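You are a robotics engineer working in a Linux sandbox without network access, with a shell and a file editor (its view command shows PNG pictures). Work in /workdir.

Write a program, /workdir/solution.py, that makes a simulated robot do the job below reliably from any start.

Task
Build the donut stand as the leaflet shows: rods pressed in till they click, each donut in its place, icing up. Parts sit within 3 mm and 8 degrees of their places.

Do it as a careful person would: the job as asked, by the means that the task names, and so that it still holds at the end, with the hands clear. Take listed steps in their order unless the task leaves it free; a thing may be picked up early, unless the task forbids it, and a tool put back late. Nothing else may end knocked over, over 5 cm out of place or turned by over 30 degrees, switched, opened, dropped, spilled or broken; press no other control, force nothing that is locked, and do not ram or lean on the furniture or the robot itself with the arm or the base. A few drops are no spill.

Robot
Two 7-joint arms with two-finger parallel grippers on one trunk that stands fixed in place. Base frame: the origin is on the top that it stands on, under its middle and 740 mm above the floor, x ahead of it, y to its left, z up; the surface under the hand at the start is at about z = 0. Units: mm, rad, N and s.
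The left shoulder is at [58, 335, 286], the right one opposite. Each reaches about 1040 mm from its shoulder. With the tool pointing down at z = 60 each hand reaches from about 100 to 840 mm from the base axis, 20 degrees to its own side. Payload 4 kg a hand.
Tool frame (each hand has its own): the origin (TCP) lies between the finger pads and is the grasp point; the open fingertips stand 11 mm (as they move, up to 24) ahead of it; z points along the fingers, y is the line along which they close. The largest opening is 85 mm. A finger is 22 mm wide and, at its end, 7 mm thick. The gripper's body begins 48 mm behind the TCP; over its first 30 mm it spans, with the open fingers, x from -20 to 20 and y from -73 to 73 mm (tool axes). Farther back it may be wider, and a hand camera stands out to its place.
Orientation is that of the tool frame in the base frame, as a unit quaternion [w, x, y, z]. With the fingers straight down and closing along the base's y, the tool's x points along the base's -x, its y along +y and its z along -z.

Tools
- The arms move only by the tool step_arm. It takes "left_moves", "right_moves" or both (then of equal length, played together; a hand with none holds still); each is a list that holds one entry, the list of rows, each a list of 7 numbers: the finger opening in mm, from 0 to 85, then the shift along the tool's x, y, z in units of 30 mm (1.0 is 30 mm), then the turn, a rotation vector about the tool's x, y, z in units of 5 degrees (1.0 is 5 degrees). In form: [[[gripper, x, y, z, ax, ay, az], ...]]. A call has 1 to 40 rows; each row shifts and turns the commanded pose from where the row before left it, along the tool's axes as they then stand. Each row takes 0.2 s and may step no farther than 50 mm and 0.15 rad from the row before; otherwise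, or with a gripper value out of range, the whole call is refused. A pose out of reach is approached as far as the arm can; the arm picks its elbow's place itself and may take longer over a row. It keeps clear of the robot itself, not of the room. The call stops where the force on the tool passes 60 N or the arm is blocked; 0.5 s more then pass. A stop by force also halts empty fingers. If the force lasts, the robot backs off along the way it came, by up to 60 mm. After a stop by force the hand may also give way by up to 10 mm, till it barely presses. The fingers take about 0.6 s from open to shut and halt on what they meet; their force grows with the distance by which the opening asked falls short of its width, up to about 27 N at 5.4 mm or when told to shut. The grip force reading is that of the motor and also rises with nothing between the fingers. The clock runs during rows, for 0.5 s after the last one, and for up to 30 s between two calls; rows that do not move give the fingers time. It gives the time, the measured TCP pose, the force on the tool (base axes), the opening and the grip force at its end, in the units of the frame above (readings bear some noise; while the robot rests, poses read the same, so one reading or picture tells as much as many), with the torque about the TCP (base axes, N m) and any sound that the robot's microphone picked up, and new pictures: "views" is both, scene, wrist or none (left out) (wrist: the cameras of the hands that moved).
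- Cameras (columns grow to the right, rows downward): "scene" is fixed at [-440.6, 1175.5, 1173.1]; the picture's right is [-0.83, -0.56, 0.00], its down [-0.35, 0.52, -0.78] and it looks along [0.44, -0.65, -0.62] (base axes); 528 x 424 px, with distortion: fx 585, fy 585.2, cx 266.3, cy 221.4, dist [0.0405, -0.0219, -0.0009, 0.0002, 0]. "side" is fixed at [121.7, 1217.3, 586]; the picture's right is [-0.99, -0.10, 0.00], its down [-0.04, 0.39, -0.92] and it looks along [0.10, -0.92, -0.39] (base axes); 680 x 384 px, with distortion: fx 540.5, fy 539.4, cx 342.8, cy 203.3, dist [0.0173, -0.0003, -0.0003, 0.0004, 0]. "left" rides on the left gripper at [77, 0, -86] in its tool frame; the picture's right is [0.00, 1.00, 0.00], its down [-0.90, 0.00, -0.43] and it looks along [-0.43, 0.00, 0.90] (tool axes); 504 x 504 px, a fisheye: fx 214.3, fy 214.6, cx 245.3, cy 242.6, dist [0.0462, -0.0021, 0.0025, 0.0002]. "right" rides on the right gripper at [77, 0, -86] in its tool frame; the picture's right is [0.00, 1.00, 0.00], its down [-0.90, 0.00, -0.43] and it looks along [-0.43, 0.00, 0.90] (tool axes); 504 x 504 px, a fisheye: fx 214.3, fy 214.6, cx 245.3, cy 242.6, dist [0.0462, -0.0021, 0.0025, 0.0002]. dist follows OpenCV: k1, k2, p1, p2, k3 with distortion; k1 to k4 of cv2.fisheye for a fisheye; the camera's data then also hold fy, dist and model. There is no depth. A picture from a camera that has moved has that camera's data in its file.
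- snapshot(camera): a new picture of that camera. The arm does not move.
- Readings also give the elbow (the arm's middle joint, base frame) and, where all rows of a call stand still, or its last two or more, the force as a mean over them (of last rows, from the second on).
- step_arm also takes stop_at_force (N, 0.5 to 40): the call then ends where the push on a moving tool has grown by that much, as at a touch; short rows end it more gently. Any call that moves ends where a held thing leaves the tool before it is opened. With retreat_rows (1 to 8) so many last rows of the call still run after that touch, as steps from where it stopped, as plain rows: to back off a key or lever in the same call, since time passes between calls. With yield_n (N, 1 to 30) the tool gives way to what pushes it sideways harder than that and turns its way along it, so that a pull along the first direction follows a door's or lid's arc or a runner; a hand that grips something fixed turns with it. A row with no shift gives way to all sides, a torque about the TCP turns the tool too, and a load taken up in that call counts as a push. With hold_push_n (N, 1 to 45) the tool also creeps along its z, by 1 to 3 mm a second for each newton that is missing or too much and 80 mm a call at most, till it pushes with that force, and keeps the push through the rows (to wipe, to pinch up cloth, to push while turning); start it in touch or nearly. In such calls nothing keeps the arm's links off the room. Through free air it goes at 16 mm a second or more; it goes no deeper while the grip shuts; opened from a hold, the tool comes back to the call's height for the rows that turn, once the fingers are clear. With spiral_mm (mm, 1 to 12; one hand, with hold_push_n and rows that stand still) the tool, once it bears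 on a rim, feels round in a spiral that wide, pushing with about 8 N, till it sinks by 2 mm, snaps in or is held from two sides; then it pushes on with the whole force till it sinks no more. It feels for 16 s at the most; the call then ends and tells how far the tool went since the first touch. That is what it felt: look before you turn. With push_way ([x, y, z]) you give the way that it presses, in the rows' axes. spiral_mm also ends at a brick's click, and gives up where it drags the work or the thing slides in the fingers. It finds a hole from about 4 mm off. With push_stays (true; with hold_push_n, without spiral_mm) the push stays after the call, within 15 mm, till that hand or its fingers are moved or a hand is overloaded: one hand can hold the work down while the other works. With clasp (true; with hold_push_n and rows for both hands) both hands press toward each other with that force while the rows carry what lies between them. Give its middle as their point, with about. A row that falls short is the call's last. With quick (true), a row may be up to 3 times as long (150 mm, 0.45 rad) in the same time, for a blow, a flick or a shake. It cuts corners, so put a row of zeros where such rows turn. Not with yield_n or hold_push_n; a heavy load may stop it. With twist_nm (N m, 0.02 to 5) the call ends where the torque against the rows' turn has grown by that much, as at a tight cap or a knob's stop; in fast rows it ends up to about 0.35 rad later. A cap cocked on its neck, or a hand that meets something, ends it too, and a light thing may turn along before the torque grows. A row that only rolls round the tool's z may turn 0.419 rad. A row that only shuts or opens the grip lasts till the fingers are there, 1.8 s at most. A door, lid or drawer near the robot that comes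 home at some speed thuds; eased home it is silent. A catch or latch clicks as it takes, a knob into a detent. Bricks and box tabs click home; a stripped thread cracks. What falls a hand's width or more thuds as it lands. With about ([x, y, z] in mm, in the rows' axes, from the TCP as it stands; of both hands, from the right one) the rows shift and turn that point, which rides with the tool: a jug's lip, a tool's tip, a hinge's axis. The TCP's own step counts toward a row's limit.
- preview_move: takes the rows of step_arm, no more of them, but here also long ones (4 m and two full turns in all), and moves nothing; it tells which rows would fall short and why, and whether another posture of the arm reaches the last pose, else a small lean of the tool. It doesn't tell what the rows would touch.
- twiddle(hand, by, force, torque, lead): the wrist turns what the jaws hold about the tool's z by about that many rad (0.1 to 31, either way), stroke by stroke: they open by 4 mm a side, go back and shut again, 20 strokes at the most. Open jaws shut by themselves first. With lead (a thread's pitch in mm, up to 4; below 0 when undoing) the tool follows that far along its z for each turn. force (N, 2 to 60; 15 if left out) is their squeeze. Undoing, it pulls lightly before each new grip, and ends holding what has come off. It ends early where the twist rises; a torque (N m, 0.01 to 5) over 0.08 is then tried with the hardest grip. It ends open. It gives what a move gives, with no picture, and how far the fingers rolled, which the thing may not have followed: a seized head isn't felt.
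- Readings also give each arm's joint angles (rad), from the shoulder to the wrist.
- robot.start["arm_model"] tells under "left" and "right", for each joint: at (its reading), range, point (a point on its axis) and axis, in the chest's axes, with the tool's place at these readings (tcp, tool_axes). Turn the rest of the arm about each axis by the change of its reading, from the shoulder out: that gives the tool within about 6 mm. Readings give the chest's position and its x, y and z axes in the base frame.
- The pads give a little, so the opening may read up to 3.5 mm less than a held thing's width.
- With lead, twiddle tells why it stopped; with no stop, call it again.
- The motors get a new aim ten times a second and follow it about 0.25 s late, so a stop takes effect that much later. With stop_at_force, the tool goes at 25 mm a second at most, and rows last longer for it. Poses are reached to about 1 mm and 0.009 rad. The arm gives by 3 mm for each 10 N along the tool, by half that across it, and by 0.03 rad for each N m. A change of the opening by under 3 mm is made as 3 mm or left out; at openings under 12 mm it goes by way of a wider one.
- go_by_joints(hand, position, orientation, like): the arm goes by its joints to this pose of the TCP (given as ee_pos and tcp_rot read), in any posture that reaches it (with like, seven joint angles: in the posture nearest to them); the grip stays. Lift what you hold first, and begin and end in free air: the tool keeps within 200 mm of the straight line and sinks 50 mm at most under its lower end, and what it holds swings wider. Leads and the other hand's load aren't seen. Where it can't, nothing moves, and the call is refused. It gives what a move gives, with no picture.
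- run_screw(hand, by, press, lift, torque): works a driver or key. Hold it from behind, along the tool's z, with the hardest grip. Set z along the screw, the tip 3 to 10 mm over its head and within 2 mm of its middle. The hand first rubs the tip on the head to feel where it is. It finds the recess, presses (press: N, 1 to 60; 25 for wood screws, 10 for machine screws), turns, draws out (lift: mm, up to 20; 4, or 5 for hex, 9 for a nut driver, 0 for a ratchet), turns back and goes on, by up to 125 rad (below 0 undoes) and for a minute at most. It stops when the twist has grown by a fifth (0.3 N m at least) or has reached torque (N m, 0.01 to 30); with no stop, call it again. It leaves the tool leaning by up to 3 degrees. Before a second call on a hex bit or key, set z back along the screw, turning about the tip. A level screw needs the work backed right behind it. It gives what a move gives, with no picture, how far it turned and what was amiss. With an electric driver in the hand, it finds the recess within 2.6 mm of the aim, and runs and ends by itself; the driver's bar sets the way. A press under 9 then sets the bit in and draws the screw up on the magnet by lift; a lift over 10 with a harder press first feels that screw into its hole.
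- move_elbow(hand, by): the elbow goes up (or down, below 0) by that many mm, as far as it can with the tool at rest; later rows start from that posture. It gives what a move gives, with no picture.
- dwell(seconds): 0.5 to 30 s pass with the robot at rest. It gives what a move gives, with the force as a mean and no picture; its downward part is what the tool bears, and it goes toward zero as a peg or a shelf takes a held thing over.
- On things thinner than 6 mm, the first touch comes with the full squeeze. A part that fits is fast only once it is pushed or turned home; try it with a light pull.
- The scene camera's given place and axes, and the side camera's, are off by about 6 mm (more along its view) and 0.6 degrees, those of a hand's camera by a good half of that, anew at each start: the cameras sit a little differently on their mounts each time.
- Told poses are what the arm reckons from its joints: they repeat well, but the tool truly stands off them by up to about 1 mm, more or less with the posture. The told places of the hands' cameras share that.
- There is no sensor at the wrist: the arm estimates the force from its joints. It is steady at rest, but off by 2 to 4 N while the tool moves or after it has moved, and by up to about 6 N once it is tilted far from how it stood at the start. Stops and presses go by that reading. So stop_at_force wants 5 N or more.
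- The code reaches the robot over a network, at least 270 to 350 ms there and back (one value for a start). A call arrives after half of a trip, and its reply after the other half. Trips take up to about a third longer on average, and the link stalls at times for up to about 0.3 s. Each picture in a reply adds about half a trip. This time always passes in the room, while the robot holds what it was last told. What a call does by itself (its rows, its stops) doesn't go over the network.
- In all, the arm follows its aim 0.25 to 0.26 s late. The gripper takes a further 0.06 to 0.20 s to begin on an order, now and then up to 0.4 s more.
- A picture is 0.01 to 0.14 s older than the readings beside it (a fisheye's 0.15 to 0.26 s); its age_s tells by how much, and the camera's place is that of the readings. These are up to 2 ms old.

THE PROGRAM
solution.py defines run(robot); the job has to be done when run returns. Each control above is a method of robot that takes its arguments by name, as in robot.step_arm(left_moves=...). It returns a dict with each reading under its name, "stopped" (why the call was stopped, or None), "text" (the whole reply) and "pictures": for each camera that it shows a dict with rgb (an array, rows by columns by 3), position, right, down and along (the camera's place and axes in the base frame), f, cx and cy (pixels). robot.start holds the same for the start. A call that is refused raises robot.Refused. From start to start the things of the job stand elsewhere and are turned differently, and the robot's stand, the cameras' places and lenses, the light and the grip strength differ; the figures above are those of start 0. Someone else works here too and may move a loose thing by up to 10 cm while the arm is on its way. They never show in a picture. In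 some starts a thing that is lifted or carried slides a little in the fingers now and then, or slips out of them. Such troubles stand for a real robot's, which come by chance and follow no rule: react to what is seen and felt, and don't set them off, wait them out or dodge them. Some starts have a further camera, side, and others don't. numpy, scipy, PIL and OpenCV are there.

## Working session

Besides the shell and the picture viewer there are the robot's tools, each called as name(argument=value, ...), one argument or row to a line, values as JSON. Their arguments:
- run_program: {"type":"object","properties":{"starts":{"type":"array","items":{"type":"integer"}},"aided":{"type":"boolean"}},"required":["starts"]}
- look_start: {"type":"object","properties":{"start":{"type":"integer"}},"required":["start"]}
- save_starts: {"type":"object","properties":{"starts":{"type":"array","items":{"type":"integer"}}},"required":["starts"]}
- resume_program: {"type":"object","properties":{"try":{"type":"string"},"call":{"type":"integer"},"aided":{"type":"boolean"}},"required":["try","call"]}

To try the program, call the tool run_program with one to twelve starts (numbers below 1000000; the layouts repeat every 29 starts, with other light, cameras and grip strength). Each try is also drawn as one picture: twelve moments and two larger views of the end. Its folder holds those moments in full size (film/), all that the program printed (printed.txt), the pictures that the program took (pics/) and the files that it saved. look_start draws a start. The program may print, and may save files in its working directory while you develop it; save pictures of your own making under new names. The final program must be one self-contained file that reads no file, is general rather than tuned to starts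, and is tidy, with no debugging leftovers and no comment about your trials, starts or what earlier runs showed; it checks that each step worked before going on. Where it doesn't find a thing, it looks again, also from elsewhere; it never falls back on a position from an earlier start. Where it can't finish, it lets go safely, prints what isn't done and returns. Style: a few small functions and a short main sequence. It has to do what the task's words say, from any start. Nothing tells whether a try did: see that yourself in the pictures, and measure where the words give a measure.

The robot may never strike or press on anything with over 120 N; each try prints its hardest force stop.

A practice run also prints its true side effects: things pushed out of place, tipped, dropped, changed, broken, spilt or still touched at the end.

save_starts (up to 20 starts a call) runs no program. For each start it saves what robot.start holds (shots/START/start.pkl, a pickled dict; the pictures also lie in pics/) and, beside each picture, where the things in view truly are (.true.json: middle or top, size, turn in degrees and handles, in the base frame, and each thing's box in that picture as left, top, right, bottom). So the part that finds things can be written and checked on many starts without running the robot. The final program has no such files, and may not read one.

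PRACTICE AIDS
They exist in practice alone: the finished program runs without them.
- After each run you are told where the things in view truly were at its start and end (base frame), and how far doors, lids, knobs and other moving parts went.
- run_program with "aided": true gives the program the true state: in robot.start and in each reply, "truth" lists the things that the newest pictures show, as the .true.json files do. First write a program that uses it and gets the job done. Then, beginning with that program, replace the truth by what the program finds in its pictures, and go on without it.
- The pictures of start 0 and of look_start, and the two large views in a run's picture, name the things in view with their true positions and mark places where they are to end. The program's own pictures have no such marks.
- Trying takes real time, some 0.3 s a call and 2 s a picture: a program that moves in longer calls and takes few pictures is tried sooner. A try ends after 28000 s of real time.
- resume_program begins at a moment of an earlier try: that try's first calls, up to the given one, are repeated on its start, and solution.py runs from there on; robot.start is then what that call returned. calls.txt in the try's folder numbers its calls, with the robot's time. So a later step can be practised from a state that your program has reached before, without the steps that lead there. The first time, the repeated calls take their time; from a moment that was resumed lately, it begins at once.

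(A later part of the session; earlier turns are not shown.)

```bash
cd /workdir && cat build.sh && wc -l src/*.py && cat src/p1_model.py src/p2_arm.py
```

```text
#!/bin/bash
# ./build.sh [final] | [RUN STEP [COUNT]]
cd /workdir
if [ "$1" = final ]; then cat src/p[0-9]*.py | grep -v '^ *note(' | sed -e :a -e '/^\n*$/{$d;N;ba' -e '}' > solution.py; exit; fi
cat src/p[0-9]*.py > solution.py
python3 - "$@" >> solution.py <<'P'
import sys,pickle,glob
a=sys.argv[1:]; R=None; C=0
if a and a[0]!='-':
    d=glob.glob(f'/workdir/runs/{a[0]}*')[0]; R=pickle.load(open(d+'/states.pkl','rb'))[int(a[1])]
    L=open(d+'/log.txt').read().split('\n'); T=[l.split()[1] for l in L if l.startswith(f'#{R[0]} ')][0]
    print('resume',d,'log call',R[0],T,[l for l in open(d+'/calls.txt').read().split('\n') if l and abs(float(l.split()[1])-float(T[1:]))<0.6],file=sys.stderr)
if len(a)>2: C=int(a[2])
print(f'RESUME={R!r}\nCOUNT={C}')
P
cat src/dbg.py >> solution.py
python3 -m py_compile solution.py
   62 src/dbg.py
  103 src/p1_model.py
  225 src/p2_arm.py
   55 src/p3_picture.py
   80 src/p4_find.py
  116 src/p5_edges.py
  101 src/p6_plan.py
  155 src/p7_job.py
  203 src/p8_hand.py
   69 src/p9_main.py
 1169 total
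"""Builds the donut stand: rods, discs, donuts, finials and sign, in the leaflet's order."""
import collections
import functools
import itertools
from dataclasses import dataclass

import cv2
import numpy as np
from scipy.optimize import least_squares
from scipy.spatial.transform import Rotation as Rot

# ---------------------------------------------------------------- the kit (mm, degrees)

UP = np.array([0.0, 0.0, 1.0])
BASE_TOP, RACK_TOP, TRAY_TOP = 24.0, 20.0, 5.0
BUSHES = {'left': (-95, 16), 'middle': (0, 16), 'right': (95, 16)}
SLOT = (0, -51.1)
SEAT = 8.0
CAP_DEPTH = 13.0

# name: kind, width, height, place in the rack
KIT = {
    'short rod': ('rod', 8, 100, (-70, 64, 4)),
    'medium rod': ('rod', 8, 126, (0, 64, 4)),
    'long rod': ('rod', 8, 152, (70, 64, 4)),
    'horseshoe': ('finial', 23, 65, (-70, -70, RACK_TOP)),
    'trophy': ('finial', 23, 65, (0, -70, RACK_TOP)),
    'rose': ('finial', 23, 65, (70, -70, RACK_TOP)),
    'sign': ('sign', 72, 37, (0, -120, 4)),
    'disc': ('disc', 56, 11, None),
    'chocolate': ('donut', 54, 26, None),
    'strawberry': ('donut', 54, 26, None),
    'vanilla': ('donut', 54, 26, None),
}
STEPS = [
    ('medium rod', 'left'), ('long rod', 'middle'), ('short rod', 'right'),
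    ('disc', 'left'), ('disc', 'middle'), ('disc', 'right'),
    ('strawberry', 'left'), ('chocolate', 'middle'), ('vanilla', 'right'),
    ('vanilla', 'left'), ('strawberry', 'middle'), ('chocolate', 'right'),
    ('chocolate', 'left'), ('vanilla', 'middle'), ('strawberry', 'middle'),
    ('rose', 'right'), ('horseshoe', 'left'), ('trophy', 'middle'),
    ('sign', 'slot'),
]


class Trouble(Exception):
    """A step did not go as it should."""


@dataclass(eq=False)
class Part:
    """A part of the kit; foot is the middle of its underside."""
    name: str
    foot: np.ndarray
    yaw: float = 0.0

    def __post_init__(self):
        self.kind, self.width, self.height, _ = KIT[self.name]

    def blocks(self):
        """Upright rounded boxes round it: x, y, yaw, half length, half width, radius, top."""
        x, y, z = self.foot
        if self.kind == 'sign':
            return [(x, y, self.yaw, 36, 3, 0, z + self.height)]
        if self.kind == 'finial':
            return [(x, y, 0, 0, 0, 11.5, z + 22), (x, y, self.yaw, 21, 7, 0, z + self.height)]
        if self.kind == 'donut':
            return [(x, y, 0, 0, 0, 27, z + 19), (x, y, 0, 0, 0, 21, z + self.height)]
        return [(x, y, 0, 0, 0, self.width / 2, z + self.height)]

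    def shells(self):
        """Point sets whose convex hulls hold it."""
        for x, y, yaw, length, width, radius, top in self.blocks():
            rim = circle(radius + 2, 12) + np.sign(circle(1, 12)) * [length, width, 0]
            yield at((x, y, yaw), [*(rim + self.foot[2] * UP), *(rim + top * UP)])


def spin(yaw):
    return Rot.from_euler('z', yaw, degrees=True)


def at(frame, points):
    """Points given in a frame (x, y, yaw) on the table, in the robot's base frame."""
    return spin(frame[2]).apply(np.array(points, float)) + [frame[0], frame[1], 0]


def within(frame, points):
    """The reverse of at."""
    return spin(-frame[2]).apply(points - np.array([frame[0], frame[1], 0]))


def circle(radius, count=24):
    return radius * spin((np.arange(count)[:, None] + 0.5) * 360 / count).apply([1, 0, 0])


def unit(v):
    return v / np.linalg.norm(v, axis=-1, keepdims=True)


def apart(a, b):
    return float(np.hypot(a[0] - b[0], a[1] - b[1]))


# ---------------------------------------------------------------- arms

SIGN = {'left': 1, 'right': -1}
UPPER_ARM, FOREARM, WRIST_TO_TCP = 421.0, 314.0, 309.5


def attitude(yaw, pitch=0.0):
    """Fingers down, the camera facing along yaw; a pitch below 0 brings the camera on top."""
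    return Rot.from_euler('ZY', [yaw, -pitch], degrees=True) * Rot.from_quat([0, 1, 0, 0])


def heading_of(turn):
    x, y, _ = turn.apply([0, 1, 0])
    return np.degrees(np.arctan2(-x, y))


def posture(side, point, turn, swivel=0.0):
    """Joint angles for a tool pose, the elbow swivelled from on top, and their room to their ends."""
    def zyz(m):
        return np.arctan2(m[1, 2], m[0, 2]), np.arccos(np.clip(m[2, 2], -1, 1)), np.arctan2(m[2, 1], -m[2, 0])

    s = SIGN[side]
    wrist = point - WRIST_TO_TCP * turn.apply(UP) - [60, 330 * s, 286]
    span, bearing = np.linalg.norm(wrist), np.arctan2(wrist[1], wrist[0])
    elbow = np.arccos(np.clip((span ** 2 - UPPER_ARM ** 2 - FOREARM ** 2) / (2 * UPPER_ARM * FOREARM), -1, 1))
    lift = np.arccos(wrist[2] / span) - np.arcsin(min(1, FOREARM * np.sin(elbow) / span))
    upper = Rot.from_rotvec(swivel * wrist / span) * Rot.from_euler('ZY', [bearing, lift])
    a, b, c = zyz(upper.as_matrix()) if swivel else (bearing, lift, 0.0)
    if abs(c) > np.pi / 2:
        a, b, c = a - np.pi * np.sign(a), -b, c - np.pi * np.sign(c)
    roll, flex, twist = zyz(((upper * Rot.from_euler('y', elbow)).inv() * turn * spin(180)).as_matrix())
    room = min((span - 247) / 80, (728 - span) / 60, 2.0 - flex, flex - 0.3, 2.5 - abs(roll),
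               2.85 - abs(twist), 2.0 - abs(bearing), (np.hypot(*wrist[:2]) - 150) / 100)
    return [-s * a, b, s * c, elbow, s * roll, flex, s * twist], room


def fingertip(opening):
    """How far the fingertips stand ahead of the TCP."""
    return np.interp(opening, [0, 25, 55, 72, 85], [24, 23.5, 20, 15.5, 11])


def box(x0, x1, y0, y1, z0, z1):
    """Points on a box's surface."""
    ticks = [np.linspace(a, b, int((b - a) / 7) + 2) for a, b in ((x0, x1), (y0, y1), (z0, z1))]
    grid = np.stack(np.meshgrid(*ticks), -1).reshape(-1, 3)
    return grid[((grid == grid.min(0)) | (grid == grid.max(0))).any(1)]


def gripper(opening):
    """The gripper's pieces, as points in the tool frame."""
    half, tip = opening / 2, fingertip(opening)
    knee, root = np.array([0, half + 30, tip - 40]), np.array([0, 66, -68])
    outer = np.vstack([box(-14, 14, -14, 0, -3, 0) + p for p in np.linspace(knee, root, 8)])
    inner = np.vstack([box(-19, 19, 0, 10, -3, 0) + p for p in np.linspace([0, half + 3, tip - 38], [0, 12, -70], 8)])
    finger = [box(-11, 11, half, half + 9, tip - 37, tip), outer, inner]
    return finger + [p * [1, -1, 1] for p in finger] + [box(-20, 20, -36, 36, -78, -48),
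                                                        box(-32, 32, -42, 42, -100, -78)]


@functools.cache
def hull(opening):
    """Points all over the hand, its camera and the wrist, in the tool frame."""
    wrist = [circle(38 if z > -150 else 48, 30) + z * UP for z in range(-100, -330, -10)]
    return np.vstack([*gripper(opening), *wrist, box(-56, -30, -22, 22, -120, -80), box(66, 97, -14, 14, -112, -80),
                      box(38, 70, -10, 10, -122, -102), box(35, 85, -45, 45, -165, -135)])


def clearance(points, blocks):
    """The least distance of the points from the blocks."""
    blocks = np.array(blocks, float)
    blocks = blocks[np.hypot(*(blocks[:, :2] - points[0, :2]).T) - blocks[:, 3:6].sum(1) < 330]
    x, y, yaw, length, width, radius, top = blocks.T[..., None]
    dx, dy, c, s = points[:, 0] - x, points[:, 1] - y, np.cos(np.radians(yaw)), np.sin(np.radians(yaw))
    beside = np.hypot(np.maximum(abs(dx * c + dy * s) - length, 0), np.maximum(abs(dy * c - dx * s) - width, 0))
    return np.maximum(beside - radius, points[:, 2] - top).min(initial=100)


def best_posture(side, points, turn):
    """The posture at the first point that keeps most room at all of them, and that room."""
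    best = None, -np.inf
    for swivel in (0.0, 0.45, -0.45):
        found = [posture(side, point, turn, swivel) for point in points]
        room = min(0.45, *(r for _, r in found)) - 0.1 * abs(swivel)
        if room > best[1]:
            best = found[0][0], room
        if room > 0.35:
            break
    return best


def aloft(side, point, turn, height):
    """The point raised to travel height, and drawn toward the shoulder if it is far out."""
    high = np.array([point[0], point[1], max(height, point[2])])
    wrist = high - WRIST_TO_TCP * turn.apply(UP) - [60, 330 * SIGN[side], 286]
    excess = np.hypot(*wrist[:2]) - np.sqrt(650 ** 2 - wrist[2] ** 2)
    return high - max(0, excess) * unit(wrist * [1, 1, 0])


class Arm:
    """One arm: its last readings, the pose that it was last told, and its camera's mounting error."""

    def __init__(self, robot, side):
        self.robot, self.side, self.clicks, self.loaded = robot, side, 0, False
        self.read(robot.start)
        self.aim, self.facing, self.opening = self.point, self.turn, 85.0
        self.mounting = np.zeros(6)

    def read(self, reply):
        w, x, y, z = reply[f'{self.side}_tcp_rot']
        self.point, self.turn = np.array(reply[f'{self.side}_ee_pos'], float), Rot.from_quat([x, y, z, w])
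        self.width, self.squeeze = reply[f'{self.side}_gripper_width'], reply[f'{self.side}_finger_force']
        self.force = np.array(reply[f'{self.side}_wrist_force'], float)
        self.clicks += any(line.startswith('heard') and 'snap' in line for line in reply['text'].splitlines())

    def rest(self):
        self.read(self.robot.dwell(seconds=0.8))

    def holds(self):
        """Whether the fingers bear on something; a doubtful reading is taken again at rest."""
        for _ in range(3):
            if self.width > 3 and self.squeeze > 1:
                return True
            self.rest()
        return False

    def settle(self, reply, point, turn):
        """Notes where a call toward a pose has left the hand, and that its load is still there; gives any stop."""
        self.read(reply)
        way, stop = point - self.aim, reply['stopped'] or 'out of reach' * ('out of reach' in reply['text'])
        if "row's line" in stop:
            point = self.aim + way * np.clip((self.point - self.aim) @ way / (way @ way), 0, 1)
        elif stop:
            point, turn = self.point, self.turn
        self.aim, self.facing = point, turn
        if self.loaded and not self.holds():
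            self.loaded = False
            raise Trouble('it slipped out of the fingers')
        return stop

    def moves(self, rows):
        return {f'{self.side}_moves': [[[float(v) for v in (self.opening, *row)] for row in rows]]}

    def step(self, rows, point, turn, **feel):
        return self.settle(self.robot.step_arm(**self.moves(rows), **feel), point, turn)

    def move(self, point, stride=40, **feel):
        """Goes straight to the point; tells whether it got there, rather than to a touch that was asked for."""
        for _ in range(4):
            way = self.facing.inv().apply(point - self.aim)
            count = int(np.clip(np.ceil(np.linalg.norm(way) / stride), 1, 40))
            stop = self.step([[*way / count / 30, 0, 0, 0]] * count, point, self.facing, **feel)
            if 'left the tool' not in stop:
                break
        if stop and "row's line" not in stop:
            raise Trouble(f'the {self.side} hand did not get to {point.round()} ({stop})')
        return not stop

    def face(self, turn):
        """Turns the tool a little, on the spot."""
        way = (self.facing.inv() * turn).as_rotvec(degrees=True)
        count = int(np.linalg.norm(way) / 8) + 1
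        self.step([[0, 0, 0, *way / count / 5]] * count, self.aim, turn)

    def grip(self, opening):
        self.opening, self.loaded = opening, False
        self.step([[0] * 6] * 3, self.aim, self.facing)

    def swing(self, point, turn, onward=(), choosy=True):
        """Goes through free air by the joints, into a posture that also suits the onward points."""
        x, y, z, w = turn.as_quat().tolist()
        wish = {'like': [float(q) for q in best_posture(self.side, [point, *onward], turn)[0]]} if choosy else {}
        try:
            reply = self.robot.go_by_joints(hand=self.side, position=point.tolist(), orientation=[w, x, y, z], **wish)
        except self.robot.Refused:
            return False
        return not self.settle(reply, point, turn)

    def rows_through(self, poses):
        """The rows that lead through the poses, or none if the arm would fall short of one."""
        rows = [[*r.inv().apply(q - p) / 30, *(r.inv() * t).as_rotvec(True) / 5]
                for (p, r), (q, t) in itertools.pairwise([(self.aim, self.facing), *poses])]
        fine = len(rows) <= 40 and 'every row is in reach' in self.robot.preview_move(**self.moves(rows))['text']
        return rows if fine else []

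    def reaches(self, points):
        return not points or bool(self.rows_through([(point, self.facing) for point in points]))

    def glide(self, point, turn, onward=()):
        """Goes straight through free air, turning whichever way round keeps the onward points in reach too."""
        short = (heading_of(turn) - heading_of(self.facing) + 180) % 360 - 180
        for yaw in (short, short - np.copysign(360, short)):
            lean = ((spin(yaw) * self.facing).inv() * turn).as_rotvec(degrees=True)
            count = int(max(np.linalg.norm(point - self.aim) / 45, (abs(yaw) + np.linalg.norm(lean)) / 8)) + 1
            poses = [(self.aim + s * (point - self.aim), spin(s * yaw) * self.facing * Rot.from_rotvec(s * lean, True))
                     for s in np.linspace(0, 1, count + 1)[1:]]
            if rows := self.rows_through(poses + [(p, turn) for p in onward]):
                return not self.step(rows[:count], point, turn)
        return False

    def jump(self, point, turn, onward=()):
        """Gets to a pose from which the onward points are in reach, if need be by a detour; tells whether it did."""
        front = np.array([420.0, 280.0 * SIGN[self.side], 380.0]), attitude(180)
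        ways = self.swing, self.glide, self.swing, self.glide, functools.partial(self.swing, choosy=False)
        for attempt, go in enumerate(ways):
            if attempt > 1 and not self.swing(*front):
                self.glide(*front)
            if go(point, turn, onward) and self.reaches(onward):
                return True
        return False

    def rise(self):
        """Goes up to where the hand is above everything."""
        if self.aim[2] < 220:
            self.move(np.array([*self.aim[:2], 220]))
        self.move(aloft(self.side, self.aim, self.facing, 290))

    def park(self):
        spot = np.array([150.0, 820.0 * SIGN[self.side], 350.0])
        if np.linalg.norm(self.point - spot) > 20:
            self.jump(spot, attitude(-110 * SIGN[self.side]))

    def look(self):
        return Picture(self.robot.snapshot(camera=self.side)['pictures'][self.side], self)
```

```bash
cd /workdir && cat src/p8_hand.py src/p9_main.py src/dbg.py
```

```text
# ---------------------------------------------------------------- taking a part


@dataclass
class Load:
    """A part in a hand, and the way by which it was taken; its foot lies at inside, in the tool frame."""
    arm: Arm
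    part: Part
    grasp: Grasp
    way: Approach
    inside: np.ndarray

    def foot(self):
        return self.arm.point + self.arm.turn.apply(self.inside)

    def found_at(self, foot):
        self.inside = self.arm.turn.inv().apply(foot - self.arm.point)

    def bring(self, foot, stride=40, **feel):
        """Moves the foot to a point, from where the readings put it now."""
        return self.arm.move(self.arm.aim + foot - self.foot(), stride, **feel)


def options(bench, name, place):
    """Parts, arms, grasps and approaches, those first that leave most room at the part and at its place."""
    goal, found = bench.goal(name, place), []
    for side, grasp in itertools.product(SIGN, grasps(goal)):
        settings = setting(side, goal, grasp, bench.built, bench.blocks(), grasp.headings)
        cost = grasp.cost + 0.3 * (side != bench.busy) + 0.5 * bench.setbacks[name, side, grasp.pitch]
        for part in [part for part in bench.loose if part.name == name and settings]:
            blocks = bench.blocks(part)
            for way in filter(None, (approach(side, part, grasp, heading, blocks) for heading in grasp.headings)):
                onward = min(s.cost + turning_cost(part, way.heading, s.heading) for s in settings)
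                found.append((cost + way.cost + onward, part, side, grasp, way))
    return [option[1:] for option in sorted(found, key=lambda option: option[0]) if option[0] < np.inf]


def measure_rack(bench, picture):
    guess = [*bench.rack, 0]
    pose, share = fit(picture, [(far_sides(RACK_EDGE, guess, picture), BLUE, 1)], guess, [4, 4, 2, 0.5], (7, 4, 2))
    note('rack', pose - guess, share)
    if share < 0.5:
        raise Trouble('the rack is not where it was')
    bench.move_frame('rack', pose, [part for part in bench.loose if KIT[part.name][3]])


def measure_ring(picture, part, reach):
    """Where a disc or donut is, within reach of where it is thought to be."""
    found = spot_rings(picture, part.name, part.foot + UP * min(part.height, 21), reach)
    if not found:
        raise Trouble('it is not where it should be')
    guess = Part(part.name, np.array([*found[0][1][:2], part.foot[2]]))
    pose, share = fit(picture, [(outline(guess, picture), None, 1)], [*guess.foot[:2], 0, guess.foot[2]],
                      [2, 2, 0.01, 0.3], (4, 2))
    note('ring', found[0][0], guess.foot - part.foot, pose[[0, 1, 3]] - part.foot, share)
    return np.array([*pose[:2], part.foot[2]]) if share > 0.4 else guess.foot


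def close_on(bench, arm, part, grasp, way):
    """Lowers the open fingers round the part, shuts them and lifts it."""
    low = part.foot + spin(part.yaw + way.heading).apply(grasp.offset)
    arm.move(low + 55 * UP)
    arm.move(low + 40 * UP)
    if not arm.move(arm.aim + low - arm.point, 10, stop_at_force=7):
        raise Trouble('the fingers met something')
    if part.kind in ('disc', 'donut') and apart(measure_ring(bench.look(arm, part), part, 15), part.foot) > 4:
        raise Trouble('it is not between the fingers')
    for opening in (55, 47) if part.kind == 'donut' else (0,):
        arm.grip(opening)
    arm.rest()
    note('grip', arm.width, arm.squeeze, arm.point - low)
    if not arm.holds() or not -12 < arm.width - grasp.width < 3:
        arm.grip(grasp.opening)
        raise Trouble('the fingers missed it')
    bench.load = Load(arm, part, grasp, way, arm.turn.inv().apply(part.foot - arm.point) * [1, 0, 1])
    bench.loose.remove(part)
    arm.loaded = True
    arm.move(low + 25 * UP, 8)
    arm.move(low + way.clear - way.low)
    arm.move(way.top)


def take(bench, name, place):
    for part, side, grasp, way in options(bench, name, place)[:6]:
        note('take', name, side, grasp.pitch, grasp.width, way.heading, way.cost)
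        arm = bench.use(side)
        arm.grip(grasp.opening)
        if way.reached_by(arm):
            break
    else:
        raise Trouble('it is not to be seen, or no hand has room to take it')
    arm.move(way.low + 70 * UP)
    if KIT[name][3]:
        measure_rack(bench, bench.look(arm))
        arm.face(attitude(part.yaw + way.heading, grasp.pitch))
    else:
        part.foot = measure_ring(bench.look(arm, part), part, 25)
    close_on(bench, arm, part, grasp, way)


# ---------------------------------------------------------------- setting a part

# where to try for a hole, in turn, with x along the hand's heading
TRIES = sorted(np.vstack([[0, 0, 0], field(-2.6, 2.6, -2.6, 2.6, 1.29)]), key=lambda p: np.hypot(p[0], 1.3 * p[1]))[:22]


def measure_base(bench, picture):
    guess = [*bench.base, 0]
    edges = [(BRASS_EDGE, BLUE, 1), (far_sides(BASE_EDGE, guess, picture), -(RED + GREEN + BLUE) / 3, 0.7)]
    pose, share = fit(picture, edges, guess, [2, 2, 0.5, 1], (4, 2))
    note('base', pose - guess, share)
    if share > 0.4:
        bench.move_frame('base', pose, bench.built)


def gauge_rod(load, spot):
    """Touches a rod down on a level spot and looks at its foot, to learn how it sits in the fingers."""
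    load.bring(spot + 28 * UP)
    if load.bring(spot - 8 * UP, 10, stop_at_force=6):
        raise Trouble('the rod does not touch down')
    note('touch', load.foot() - spot, load.arm.force)
    load.found_at(np.array([*load.foot()[:2], spot[2]]))
    load.bring(spot + 4 * UP)
    picture, (x, y, z) = load.arm.look(), load.foot()
    pose, share = fit(picture, [(outline(Part(load.part.name, load.foot()), picture), BLUE, 1)], [x, y, 0, z],
                      [2, 2, 0.01, 0.01], (4, 2))
    note('foot', spin(-heading_of(load.arm.turn)).apply(pose[[0, 1, 3]] - [x, y, z]), share)
    if share > 0.5:
        load.found_at(pose[[0, 1, 3]])


def thread(load, mouth, depth, above=22):
    """Lowers the foot through the mouth; where it lands on the rim, lifts it and tries a little aside."""
    arm = load.arm
    arm.clicks = 0
    for offset in TRIES:
        spot = mouth + spin(heading_of(arm.facing)).apply(offset)
        load.bring(spot + above * UP)
        load.bring(spot - depth * UP, 5, stop_at_force=6)
        note('tried', offset, spin(-heading_of(arm.facing)).apply(load.foot() - mouth), depth, arm.force)
        if arm.clicks or load.foot()[2] < mouth[2] - 3.5:
            return
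        above = load.foot()[2] - mouth[2] + 5
        arm.move(arm.aim + 5 * UP)
    raise Trouble('it does not go in')


def press_home(arm, rod):
    """Presses a rod down till it clicks; it slides up in the fingers till the palm bears on it."""
    while not arm.clicks:
        if arm.force[2] > 55 or arm.point[2] + 48 - rod.height < 0:
            raise Trouble('the rod did not click')
        arm.move(arm.aim - 3 * UP)
    note('pressed', arm.point, arm.force)
    arm.move(arm.point)


def release(bench, way):
    arm = bench.load.arm
    arm.grip(bench.load.grasp.opening)
    bench.load = None
    arm.move(arm.aim + 15 * UP, 8)
    arm.move(np.array([*arm.aim[:2], way.clear[2]]))


def carry(bench, place):
    """Brings the load above its place; gives the way by which it is to go down."""
    load = bench.load
    ways = setting(load.arm.side, bench.goal(load.part.name, place), load.grasp, bench.built, bench.blocks(),
                   load.grasp.headings)
    costs = [way.cost + turning_cost(load.part, load.way.heading, way.heading) for way in ways]
    for k in np.argsort(costs)[:5]:
        note('set', place, ways[k].heading, costs[k])
        if costs[k] < np.inf and ways[k].reached_by(load.arm):
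            return ways[k]
    raise Trouble('its place is out of reach')


def set_down(bench, place):
    load, way = bench.load, carry(bench, place)
    arm, part, goal = load.arm, load.part, bench.goal(load.part.name, place)
    rods = [rod for rod in bench.built if rod.kind == 'rod' and apart(rod.foot, goal.foot) < 10]
    level = rods[0].foot[2] + rods[0].height if rods else BASE_TOP
    load.bring(np.array([*goal.foot[:2], level + (35 if rods else 55)]))
    measure_base(bench, bench.look(arm).behind([Part(part.name, load.foot(), goal.yaw)]))
    goal = bench.goal(part.name, place)
    mouth = np.array([*goal.foot[:2], level])
    depth = level - (way.low - load.grasp.offset)[2] + {'disc': -0.5, 'donut': -1.5}.get(part.kind, 3)
    arm.face(attitude(goal.yaw + way.heading, load.grasp.pitch))
    if part.kind == 'rod':
        gauge_rod(load, mouth + arm.facing.apply([0, 15, 0]))
        thread(load, mouth, depth, above=4)
        press_home(arm, part)
    else:
        thread(load, mouth, depth)
    release(bench, way)
    picture = arm.look()
    if part.kind in ('disc', 'donut'):
        measure_ring(picture, goal, 8)
    bench.built.append(goal)
    arm.move(way.top)


# ---------------------------------------------------------------- the job


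def put_back(bench):
    """Takes the load back to where it came from; failing that, lets go of it where it touches down."""
    load = bench.load
    load.arm.rise()
    try:
        if load.way.reached_by(load.arm):
            thread(load, load.part.foot + 12 * UP, 14)
    except Trouble as trouble:
        print(f'Putting the {load.part.name} back: {trouble}.')
    if load.arm.loaded:
        load.bring(load.foot() * [1, 1, 0], 10, stop_at_force=6)
    release(bench, load.way)


def free_hand(bench):
    """Gets the working hand empty and above everything."""
    if bench.load and bench.load.arm.loaded:
        bench.setbacks[bench.load.part.name, bench.busy, bench.load.grasp.pitch] += 1
        put_back(bench)
    bench.load = None
    bench.arms[bench.busy].rise()


def look_again(bench):
    """Finds the loose parts anew, and the base and the rack if they have been moved."""
    for pictures in look_over(bench):
        for which, spot, least in (('base', spot_base, 0.5), ('rack', spot_rack, 0.55)):
            old = getattr(bench, which)
            score, frame = max((spot(p, old, 130, old[2] + np.arange(-30, 31, 2)) for p in pictures), key=lambda f: f[0])
            note('again', which, score, frame - old)
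            if score > least and apart(frame, old) > 9:
                bench.move_frame(which, frame, bench.built if which == 'base' else [])
        if take_stock(bench, pictures):
            return


def do_step(bench, name, place):
    """Builds one part in; after a mishap it frees the hand, looks again and begins anew."""
    for attempt in range(5):
        try:
            if attempt:
                look_again(bench)
            take(bench, name, place)
            set_down(bench, place)
            return
        except Trouble as trouble:
            print(f'The {name} ({place}): {trouble}.')
            note('TROUBLE', trouble)
            free_hand(bench)
    raise Trouble(f'the {name} could not be built in')


def run(robot):
    bench = Bench(robot)
    try:
        survey(bench)
        for name, place in STEPS:
            do_step(bench, name, place)
    except Trouble as trouble:
        print(f'Stopped: {trouble}. Not done:', ', '.join(f'{n} ({p})' for n, p in STEPS[len(bench.built):]))
    else:
        print('The donut stand is built.')
    for arm in bench.arms.values():
        arm.park()




import pickle as _pk, traceback as _tb
_LOG=open('log.txt','w'); _DATA=[]; _S={'n':0,'t':0,'bench':None}
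_SKIP=('chest','ee_pos','tcp_rot','wrist_force','ft_torque','gripper_width','finger_force','time_s','elbow','joint angles','joints allow','mean force')
def _f(a):
    if isinstance(a,(np.ndarray,list,tuple)): return '['+' '.join(_f(x) for x in a)+']'
    return f'{a:.2f}' if isinstance(a,(float,np.floating)) else str(a)
def _r(v): return ' '.join(f'{x:.1f}' for x in v)
def note(*a): _LOG.write(f"#{_S['n']} t{_S['t']:.0f} "+' '.join(_f(x) for x in a)+'\n'); _LOG.flush()
class _Spy:
    def __init__(s,r): s.r=r; s.start=r.start; s.Refused=r.Refused
    def __getattr__(s,k):
        def call(**kw):
            try: rep=getattr(s.r,k)(**kw)
            except s.Refused as e: _S['n']+=1; note('REFUSED',k,e); raise
            _S['n']+=1; _S['t']=rep.get('time_s',_S['t']); _S['truth']=rep.get('truth')
            if k!='snapshot':
                x=' | '.join(l.split('; the comm')[0] for l in rep['text'].split('\n') if l.strip() and not any(q in l for q in _SKIP))
                side=kw.get('hand') or ('left' if 'left_moves' in kw else 'right' if 'right_moves' in kw else _S['bench'].busy)
                if k!='preview_move': note(' .',k[:4],side[0],_r(rep[side+'_ee_pos']),'F',_r(rep[side+'_wrist_force']),'w',rep[side+'_gripper_width'],rep[side+'_finger_force'],_r(rep[side+'_joint angles'])+' e%.0f'%rep[side+'_elbow'][2],x[:400])
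                else: note(' . preview',x[:200])
            return rep
        return call
_look=Arm.look
def _spy_look(arm):
    p=_look(arm); b=_S['bench']
    _DATA.append(dict(n=_S['n'],side=arm.side,pic=p.shot,point=arm.point,turn=arm.turn.as_quat(),width=arm.width,mounting=arm.mounting.copy(),truth=_S['truth'],base=b.base,rack=b.rack,
        loose=[(q.name,q.foot.copy(),q.yaw) for q in b.loose],built=[(q.name,q.foot.copy(),q.yaw) for q in b.built],step=_S.get('step')))
    note('picture',len(_DATA)-1)
    return p
Arm.look=_spy_look
_init=Bench.__init__
def _spy_init(b,r): _init(b,r); _S['bench']=b
Bench.__init__=_spy_init
_STATES={}
def _state(b):
    P=lambda ps:[(q.name,q.foot.tolist(),float(q.yaw)) for q in ps]
    return dict(arms={k:(a.aim.tolist(),a.facing.as_quat().tolist(),float(a.opening),a.mounting.tolist()) for k,a in b.arms.items()},
        base=b.base.tolist(),rack=b.rack.tolist(),busy=b.busy,loose=P(b.loose),built=P(b.built),fences=[tuple(map(float,f)) for f in b.fences],tray=[t.tolist() for t in b.tray])
_do=do_step
_FIRST=len(RESUME[1]['built']) if RESUME else 0
def do_step(b,name,place):
    k=_S['k']=_S.get('k',-1)+1
    if k<_FIRST or COUNT and k>=_FIRST+COUNT: return
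    _S['step']=(name,place); _STATES[len(b.built)]=(_S['n'],_state(b)); _pk.dump(_STATES,open('states.pkl','wb'))
    note('STEP',len(b.built),name,place)
    return _do(b,name,place)
if RESUME:
    _S['n']=RESUME[0]
    def survey(b):
        st=RESUME[1]
        for k,(aim,q,o,m) in st['arms'].items():
            a=b.arms[k]; a.aim,a.facing,a.opening=np.array(aim),Rot.from_quat(q),o; a.mounting[:]=m
        b.base,b.rack,b.busy,b.fences=np.array(st['base']),np.array(st['rack']),st['busy'],st['fences']
        b.tray=st.get('tray',[])
        b.loose,b.built=([Part(n,np.array(f),y) for n,f,y in st[k]] for k in ('loose','built'))
_run=run
def run(robot):
    try: _run(_Spy(robot))
    except Exception: print(_tb.format_exc()[-900:])
    finally: _pk.dump(_DATA,open('data.pkl','wb'))
```

```bash
cd /workdir && cat src/p3_picture.py src/p4_find.py src/p5_edges.py
```

```text
# ---------------------------------------------------------------- pictures


class Picture:
    """A hand camera's picture, with what the hand and other things hide in it."""

    def __init__(self, shot, arm):
        self.shot, self.mounting = shot, arm.mounting
        rgb = cv2.GaussianBlur(shot['rgb'].astype(np.float32), (0, 0), 0.6)
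        grey = (rgb.min(2) > 0.72 * rgb.max(2)) & (rgb.min(2) > 80) & (rgb.max(2) < 245)
        tint = np.median(rgb[grey] / rgb[grey].mean(1, keepdims=True), 0)
        self.rgb = rgb / tint.astype(np.float32)
        self.open = np.zeros(rgb.shape[:2], np.uint8)
        cv2.circle(self.open, (round(shot['cx']), round(shot['cy'])), 240, 1, -1)
        for piece in gripper(arm.width):
            self.hide(arm.point + arm.turn.apply(piece))

    def pose(self, mounting=None):
        """The camera's place and axes, corrected by its mounting error (mm, degrees)."""
        error = self.mounting if mounting is None else mounting
        axes = np.array([self.shot['right'], self.shot['down'], self.shot['along']], float)
        return self.shot['position'] + error[:3] @ axes, Rot.from_rotvec(-error[3:], degrees=True).as_matrix() @ axes

    def project(self, points, mounting=None):
        place, axes = self.pose(mounting)
        local = (points - place) @ axes.T
        off = np.hypot(local[..., 0], local[..., 1]) + 1e-9
        angle = np.arctan2(off, local[..., 2])
        bent = angle * np.polyval([*self.shot['dist'][::-1], 1], np.minimum(angle, 1.6) ** 2) / off
        return local[..., :2] * bent[..., None] * [self.shot['f'], self.shot['fy']] + [self.shot['cx'], self.shot['cy']]

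    def hide(self, points):
        cv2.fillConvexPoly(self.open, cv2.convexHull(self.project(points).round().astype(np.int32)), 0)

    def behind(self, parts):
        """Marks what the parts hide."""
        for part in parts:
            for shell in part.shells():
                self.hide(shell)
        return self

    def read(self, pixels):
        """Colours at the pixels, and whether each is in plain view."""
        grid = pixels.reshape(-1, pixels.shape[-2], 2).astype(np.float32)
        values = cv2.remap(self.rgb, grid, None, cv2.INTER_LINEAR)
        seen = cv2.remap(self.open, grid, None, cv2.INTER_NEAREST) > 0
        return values.reshape(*pixels.shape[:-1], -1), seen.reshape(pixels.shape[:-1])

    def plan(self, middle, reach, cell):
        """The level plane round the middle as seen from above: its points, colours and what is seen."""
        ticks = np.arange(-reach, reach + cell / 2, cell)
        points = middle + np.stack([*np.meshgrid(ticks, ticks), np.zeros((len(ticks),) * 2)], -1)
        return points, *self.read(self.project(points))


# ---------------------------------------------------------------- finding things by colour

# log red/green, log blue/green, least and most brightness
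COLOURS = {
    'strawberry': (0.5, 0.13, 90, 300), 'vanilla': (0.06, -0.12, 110, 300), 'chocolate': (0.41, -0.21, 40, 190),
    'disc': (0.23, -0.38, 105, 300), 'rack': (0.2, -0.14, 35, 135),
}


def field(x0, x1, y0, y1, pitch=6):
    xs, ys = (np.linspace(a, b, int((b - a) / pitch) + 1) for a, b in ((x0, x1), (y0, y1)))
    return np.array([(x, y, 0) for x in xs for y in ys])


def border(x0, x1, y0, y1, pitch=6):
    points = field(x0, x1, y0, y1, pitch)
    return points[np.isin(points[:, 0], (x0, x1)) | np.isin(points[:, 1], (y0, y1))]


def likeness(rgb, name):
    """How much each pixel looks like the named thing, 0 to 1; glare may have paled its colour."""
    *hue, least, most = COLOURS[name]
    logs, bright, hue = np.log(rgb + 3), rgb.max(-1), np.array(hue)
    colour = logs[..., ::2] - logs[..., 1:2]
    depth = np.clip(colour @ hue / (hue @ hue), np.interp(bright, [225, 265], [1, 0.65]), 1)
    off = np.linalg.norm(colour - depth[..., None] * hue, axis=-1) / (0.055 + 0.13 * np.linalg.norm(hue))
    return np.clip(1.6 - off, 0, 1) * np.clip(np.minimum(bright - least, most - bright) / 20, 0, 1)


def search(picture, layers, marks, middle, reach, yaws=(0,), cell=3.0):
    """Scores a pattern of marks (points, layer, weight) at all places; gives places, scores and yaws."""
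    half = int(max(np.linalg.norm(points, axis=1).max() for points, _, _ in marks) / cell) + 2
    places, rgb, seen = picture.plan(middle, (round(reach / cell) + half) * cell, cell)
    maps = np.dstack(layers(rgb, seen)).astype(np.float32)
    scores = []
    for yaw in yaws:
        kernel = np.zeros((2 * half + 1, 2 * half + 1, maps.shape[2]), np.float32)
        for points, layer, weight in marks:
            x, y, _ = (spin(yaw).apply(points) / cell + half).round().astype(int).T
            np.add.at(kernel, (y, x, layer), weight / len(points))
        scores.append(cv2.matchTemplate(maps, kernel, cv2.TM_CCORR))
    places = places[half:-half, half:-half]
    on_bench = (places[..., 0] > 40) & (places[..., 0] < 470)
    return places, np.max(scores, 0) * on_bench, np.array(yaws)[np.argmax(scores, 0)]


def best_frame(places, scores, yaws):
    best = np.unravel_index(scores.argmax(), scores.shape)
    return scores[best], np.array([*places[best][:2], yaws[best]], float)


def spot_base(picture, middle, reach, yaws=range(0, 360, 3)):
    """A white slab with three dark bushes and a dark slot; gives a score and its frame."""
    bushes = np.vstack([circle(3, 6) + [*bush, 0] for bush in BUSHES.values()])
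    marks = [(field(-135, 135, -35, 55, 15), 0, 0.5), (border(-138, 138, -62, 61), 0, 1.0),
             (border(-153, 153, -76, 76), 0, -0.6), (field(-34, 34, -54, -48, 3), 0, -0.5), (bushes, 0, -0.4)]
    return best_frame(*search(picture, lambda rgb, seen: [np.where(seen, np.minimum(rgb[..., 2] / 210, 1), 0.6)],
                              marks, np.array([*middle[:2], BASE_TOP]), reach, yaws))


def spot_rack(picture, middle, reach, yaws=range(0, 360, 4)):
    """A dark wooden board, at first with three oak discs across it; gives a score and its frame."""
    discs = np.vstack([circle(16, 10) + [x, 0, 0] for x in (-75, 0, 75)])
    marks = [(field(-95, 95, -130, 78, 15), 0, 0.5), (border(-98, 98, -134, 81), 0, 0.5),
             (border(-112, 112, -148, 95), 0, -0.5), (discs, 1, 0.5)]
    return best_frame(*search(picture, lambda rgb, seen: [likeness(rgb, 'rack') * seen, likeness(rgb, 'disc') * seen],
                              marks, np.array([*middle[:2], RACK_TOP + 3]), reach, yaws))


def spot_rings(picture, name, middle, reach):
    """The discs, or donuts of one icing, whose tops lie at the middle's height; gives scores and places."""
    body = np.vstack([circle(radius, 36) for radius in (11, 15, 19, 22, 24)])
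    marks = [(body, 0, 1.0), (np.vstack([circle(30, 36), circle(34, 36)]), 0, -1.0), (circle(1.5, 4), 0, -0.25)]
    places, scores, _ = search(picture, lambda rgb, seen: [np.where(seen, likeness(cv2.medianBlur(rgb, 5), name), 0.2)],
                               marks, middle, reach, cell=1.5)
    scores = cv2.GaussianBlur(scores, (0, 0), 1)
    peaks = (scores == cv2.dilate(scores, np.ones((35, 35)))) & (scores > 0.3)
    return sorted(zip(scores[peaks], places[peaks]), key=lambda found: -found[0])


# ---------------------------------------------------------------- measuring things by their edges


def round_edge(centre, radius, count=24):
    """An edge as rows of a point, its outward way and its way along."""
    out = circle(1, count)
    return np.stack([centre + radius * out, out, np.cross(UP, out)], 1)


def straight_edge(start, end, out, pitch=4):
    start, end = np.array(start, float), np.array(end, float)
    points = np.linspace(start, end, int(np.linalg.norm(end - start) / pitch) + 3)[1:-1]
    return np.stack(np.broadcast_arrays(points, np.array(out, float), unit(end - start)), 1)


def square_edge(x0, x1, y0, y1, z, pitch=4):
    return np.vstack([straight_edge((x0, y, z), (x1, y, z), (0, s, 0), pitch) for y, s in ((y0, -1), (y1, 1))] +
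                     [straight_edge((x, y0, z), (x, y1, z), (s, 0, 0), pitch) for x, s in ((x0, -1), (x1, 1))])


def placed(edge, pose):
    """The edge moved to a pose: x, y, yaw and a rise."""
    moved = edge @ spin(pose[2]).as_matrix().T
    moved[:, 0] += [pose[0], pose[1], pose[3]]
    return moved


def far_sides(edge, pose, picture):
    """Those parts of a slab's top edge whose side faces are turned away from the camera."""
    moved = placed(edge, pose)
    return edge[((picture.pose()[0] - moved[:, 0]) * moved[:, 1]).sum(1) < 0]


def outline(part, picture):
    """The edge of a round part as the camera sees it, in the part's own frame."""
    edge = round_edge([0, 0, 0], 1, 48)
    out = edge[:, 1]
    sight = part.foot + part.width / 2 * out + min(part.height, 22) / 2 * UP - picture.pose()[0]
    normal = unit(out - UP * (out * sight).sum(1, keepdims=True) / sight[:, 2:])
    if part.kind == 'donut':
        bulge = np.array([10.5, 10.5, 13])
        edge[:, 0] = 16 * out + 13 * UP + unit(normal * bulge) * bulge
    elif part.kind == 'rod':
        edge[:, 0] = 3.3 * out
    else:
        edge[:, 0] = part.width / 2 * out + UP * min(part.height, 22) * (normal[:, 2:] > 0)
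    edge[:, 1] = normal
    return edge[normal[:, 2] < 0] if part.kind == 'rod' else edge


def trace(picture, edge, reach, rise):
    """Finds the edge in the picture, up to reach pixels across it: pixels, normals, and which are sound.

    Across it, outward, the colours weighted by rise grow; with no rise any change of colour counts."""
    pixels = picture.project(edge[:, 0])
    normals = unit(picture.project(edge[:, 0] + 0.1 * edge[:, 2]) - pixels)[:, ::-1] * [1, -1]
    normals *= np.sign(((picture.project(edge[:, 0] + 0.1 * edge[:, 1]) - pixels) * normals).sum(1))[:, None]
    steps = np.arange(-reach - 1, reach + 1.1, 0.5)
    rgb, seen = picture.read(pixels[:, None] + steps[:, None] * normals[:, None])
    change = rgb[:, 4:] - rgb[:, :-4]
    change = np.linalg.norm(change, axis=2) / 1.7 if rise is None else change @ rise
    best = change[:, 1:-1].argmax(1) + 1
    before, peak, after = (change[np.arange(len(best)), best + k] for k in (-1, 0, 1))
    offset = steps[best + 2] + 0.25 * (before - after) / np.minimum(before - 2 * peak + after, -1e-6)
    sound = (peak > 14) & (peak >= before) & (peak >= after)
    return pixels + offset[:, None] * normals, normals, sound & seen.all(1), seen.all(1)


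def misfit(picture, edge, traced, mounting=None):
    pixels, normals, sound, _ = traced
    return ((picture.project(edge[sound, 0], mounting) - pixels[sound]) * normals[sound]).sum(1)


def fit(picture, edges, guess, leeway, reaches=(5, 3, 2)):
    """Fits a thing's edges (edge, rise, weight) from a guessed pose that may be off by about leeway.

    Gives the pose and the share of the edge in view that was found."""
    guess, leeway = np.array(guess, float), np.array(leeway, float)
    pose, edges = guess, [edge for edge in edges if len(edge[0])]
    for reach in reaches:
        traces = [trace(picture, placed(edge, pose), reach, rise) for edge, rise, _ in edges]

        def errors(shift):
            return [misfit(picture, placed(edge, guess + shift * leeway), traced) * weight
                    for (edge, _, weight), traced in zip(edges, traces)]

        shift = least_squares(lambda s: np.concatenate([*errors(s), 0.5 * s]), (pose - guess) / leeway,
                              loss='soft_l1' if reach > 2 else 'cauchy', f_scale=0.5, x_scale=1 / leeway).x
        pose = guess + shift * leeway
    found = sum((abs(error) < 0.9 * weight).sum() for error, (_, _, weight) in zip(errors(shift), edges))
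    return pose, found / max(sum(traced[3].sum() for traced in traces), 0.2 * sum(len(e[0]) for e in edges))


BRASS_EDGE = np.vstack([square_edge(-38.7, 38.7, SLOT[1] - 6.7, SLOT[1] + 6.7, BASE_TOP, 3)] +
                       [round_edge([*bush, BASE_TOP], 8.3) for bush in BUSHES.values()])
BASE_EDGE = square_edge(-144.2, 144.2, -66.85, 66.85, BASE_TOP, 6)
RACK_EDGE = square_edge(-104.3, 104.3, -138.7, 89.2, RACK_TOP)
RED, GREEN, BLUE = np.eye(3)


def calibrate(pictures, frames):
    """The camera's mounting error and the base's frame, from views of the base's brass from several sides."""
    traces = [trace(p, placed(BRASS_EDGE, pose), 2, BLUE) for p, pose in zip(pictures, frames)]

    def errors(x):
        mounting, frame, slips = x[:6], x[6:9], x[9:].reshape(-1, 4)
        views = [misfit(picture, placed(BRASS_EDGE, np.append(frame, 0) + slip * [1, 1, 0.15, 1]), traced, mounting)
                 for picture, traced, slip in zip(pictures, traces, slips)]
        return np.concatenate([*views, 1.0 * x[9:], 0.15 * mounting[:3], 1.0 * mounting[3:]])

    start = np.concatenate([np.zeros(6), frames[0][:3], np.zeros(4 * len(pictures))])
    start = least_squares(errors, start).x
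    x = least_squares(errors, start, loss='soft_l1', f_scale=0.5).x
    return x[:6], x[6:9]
```

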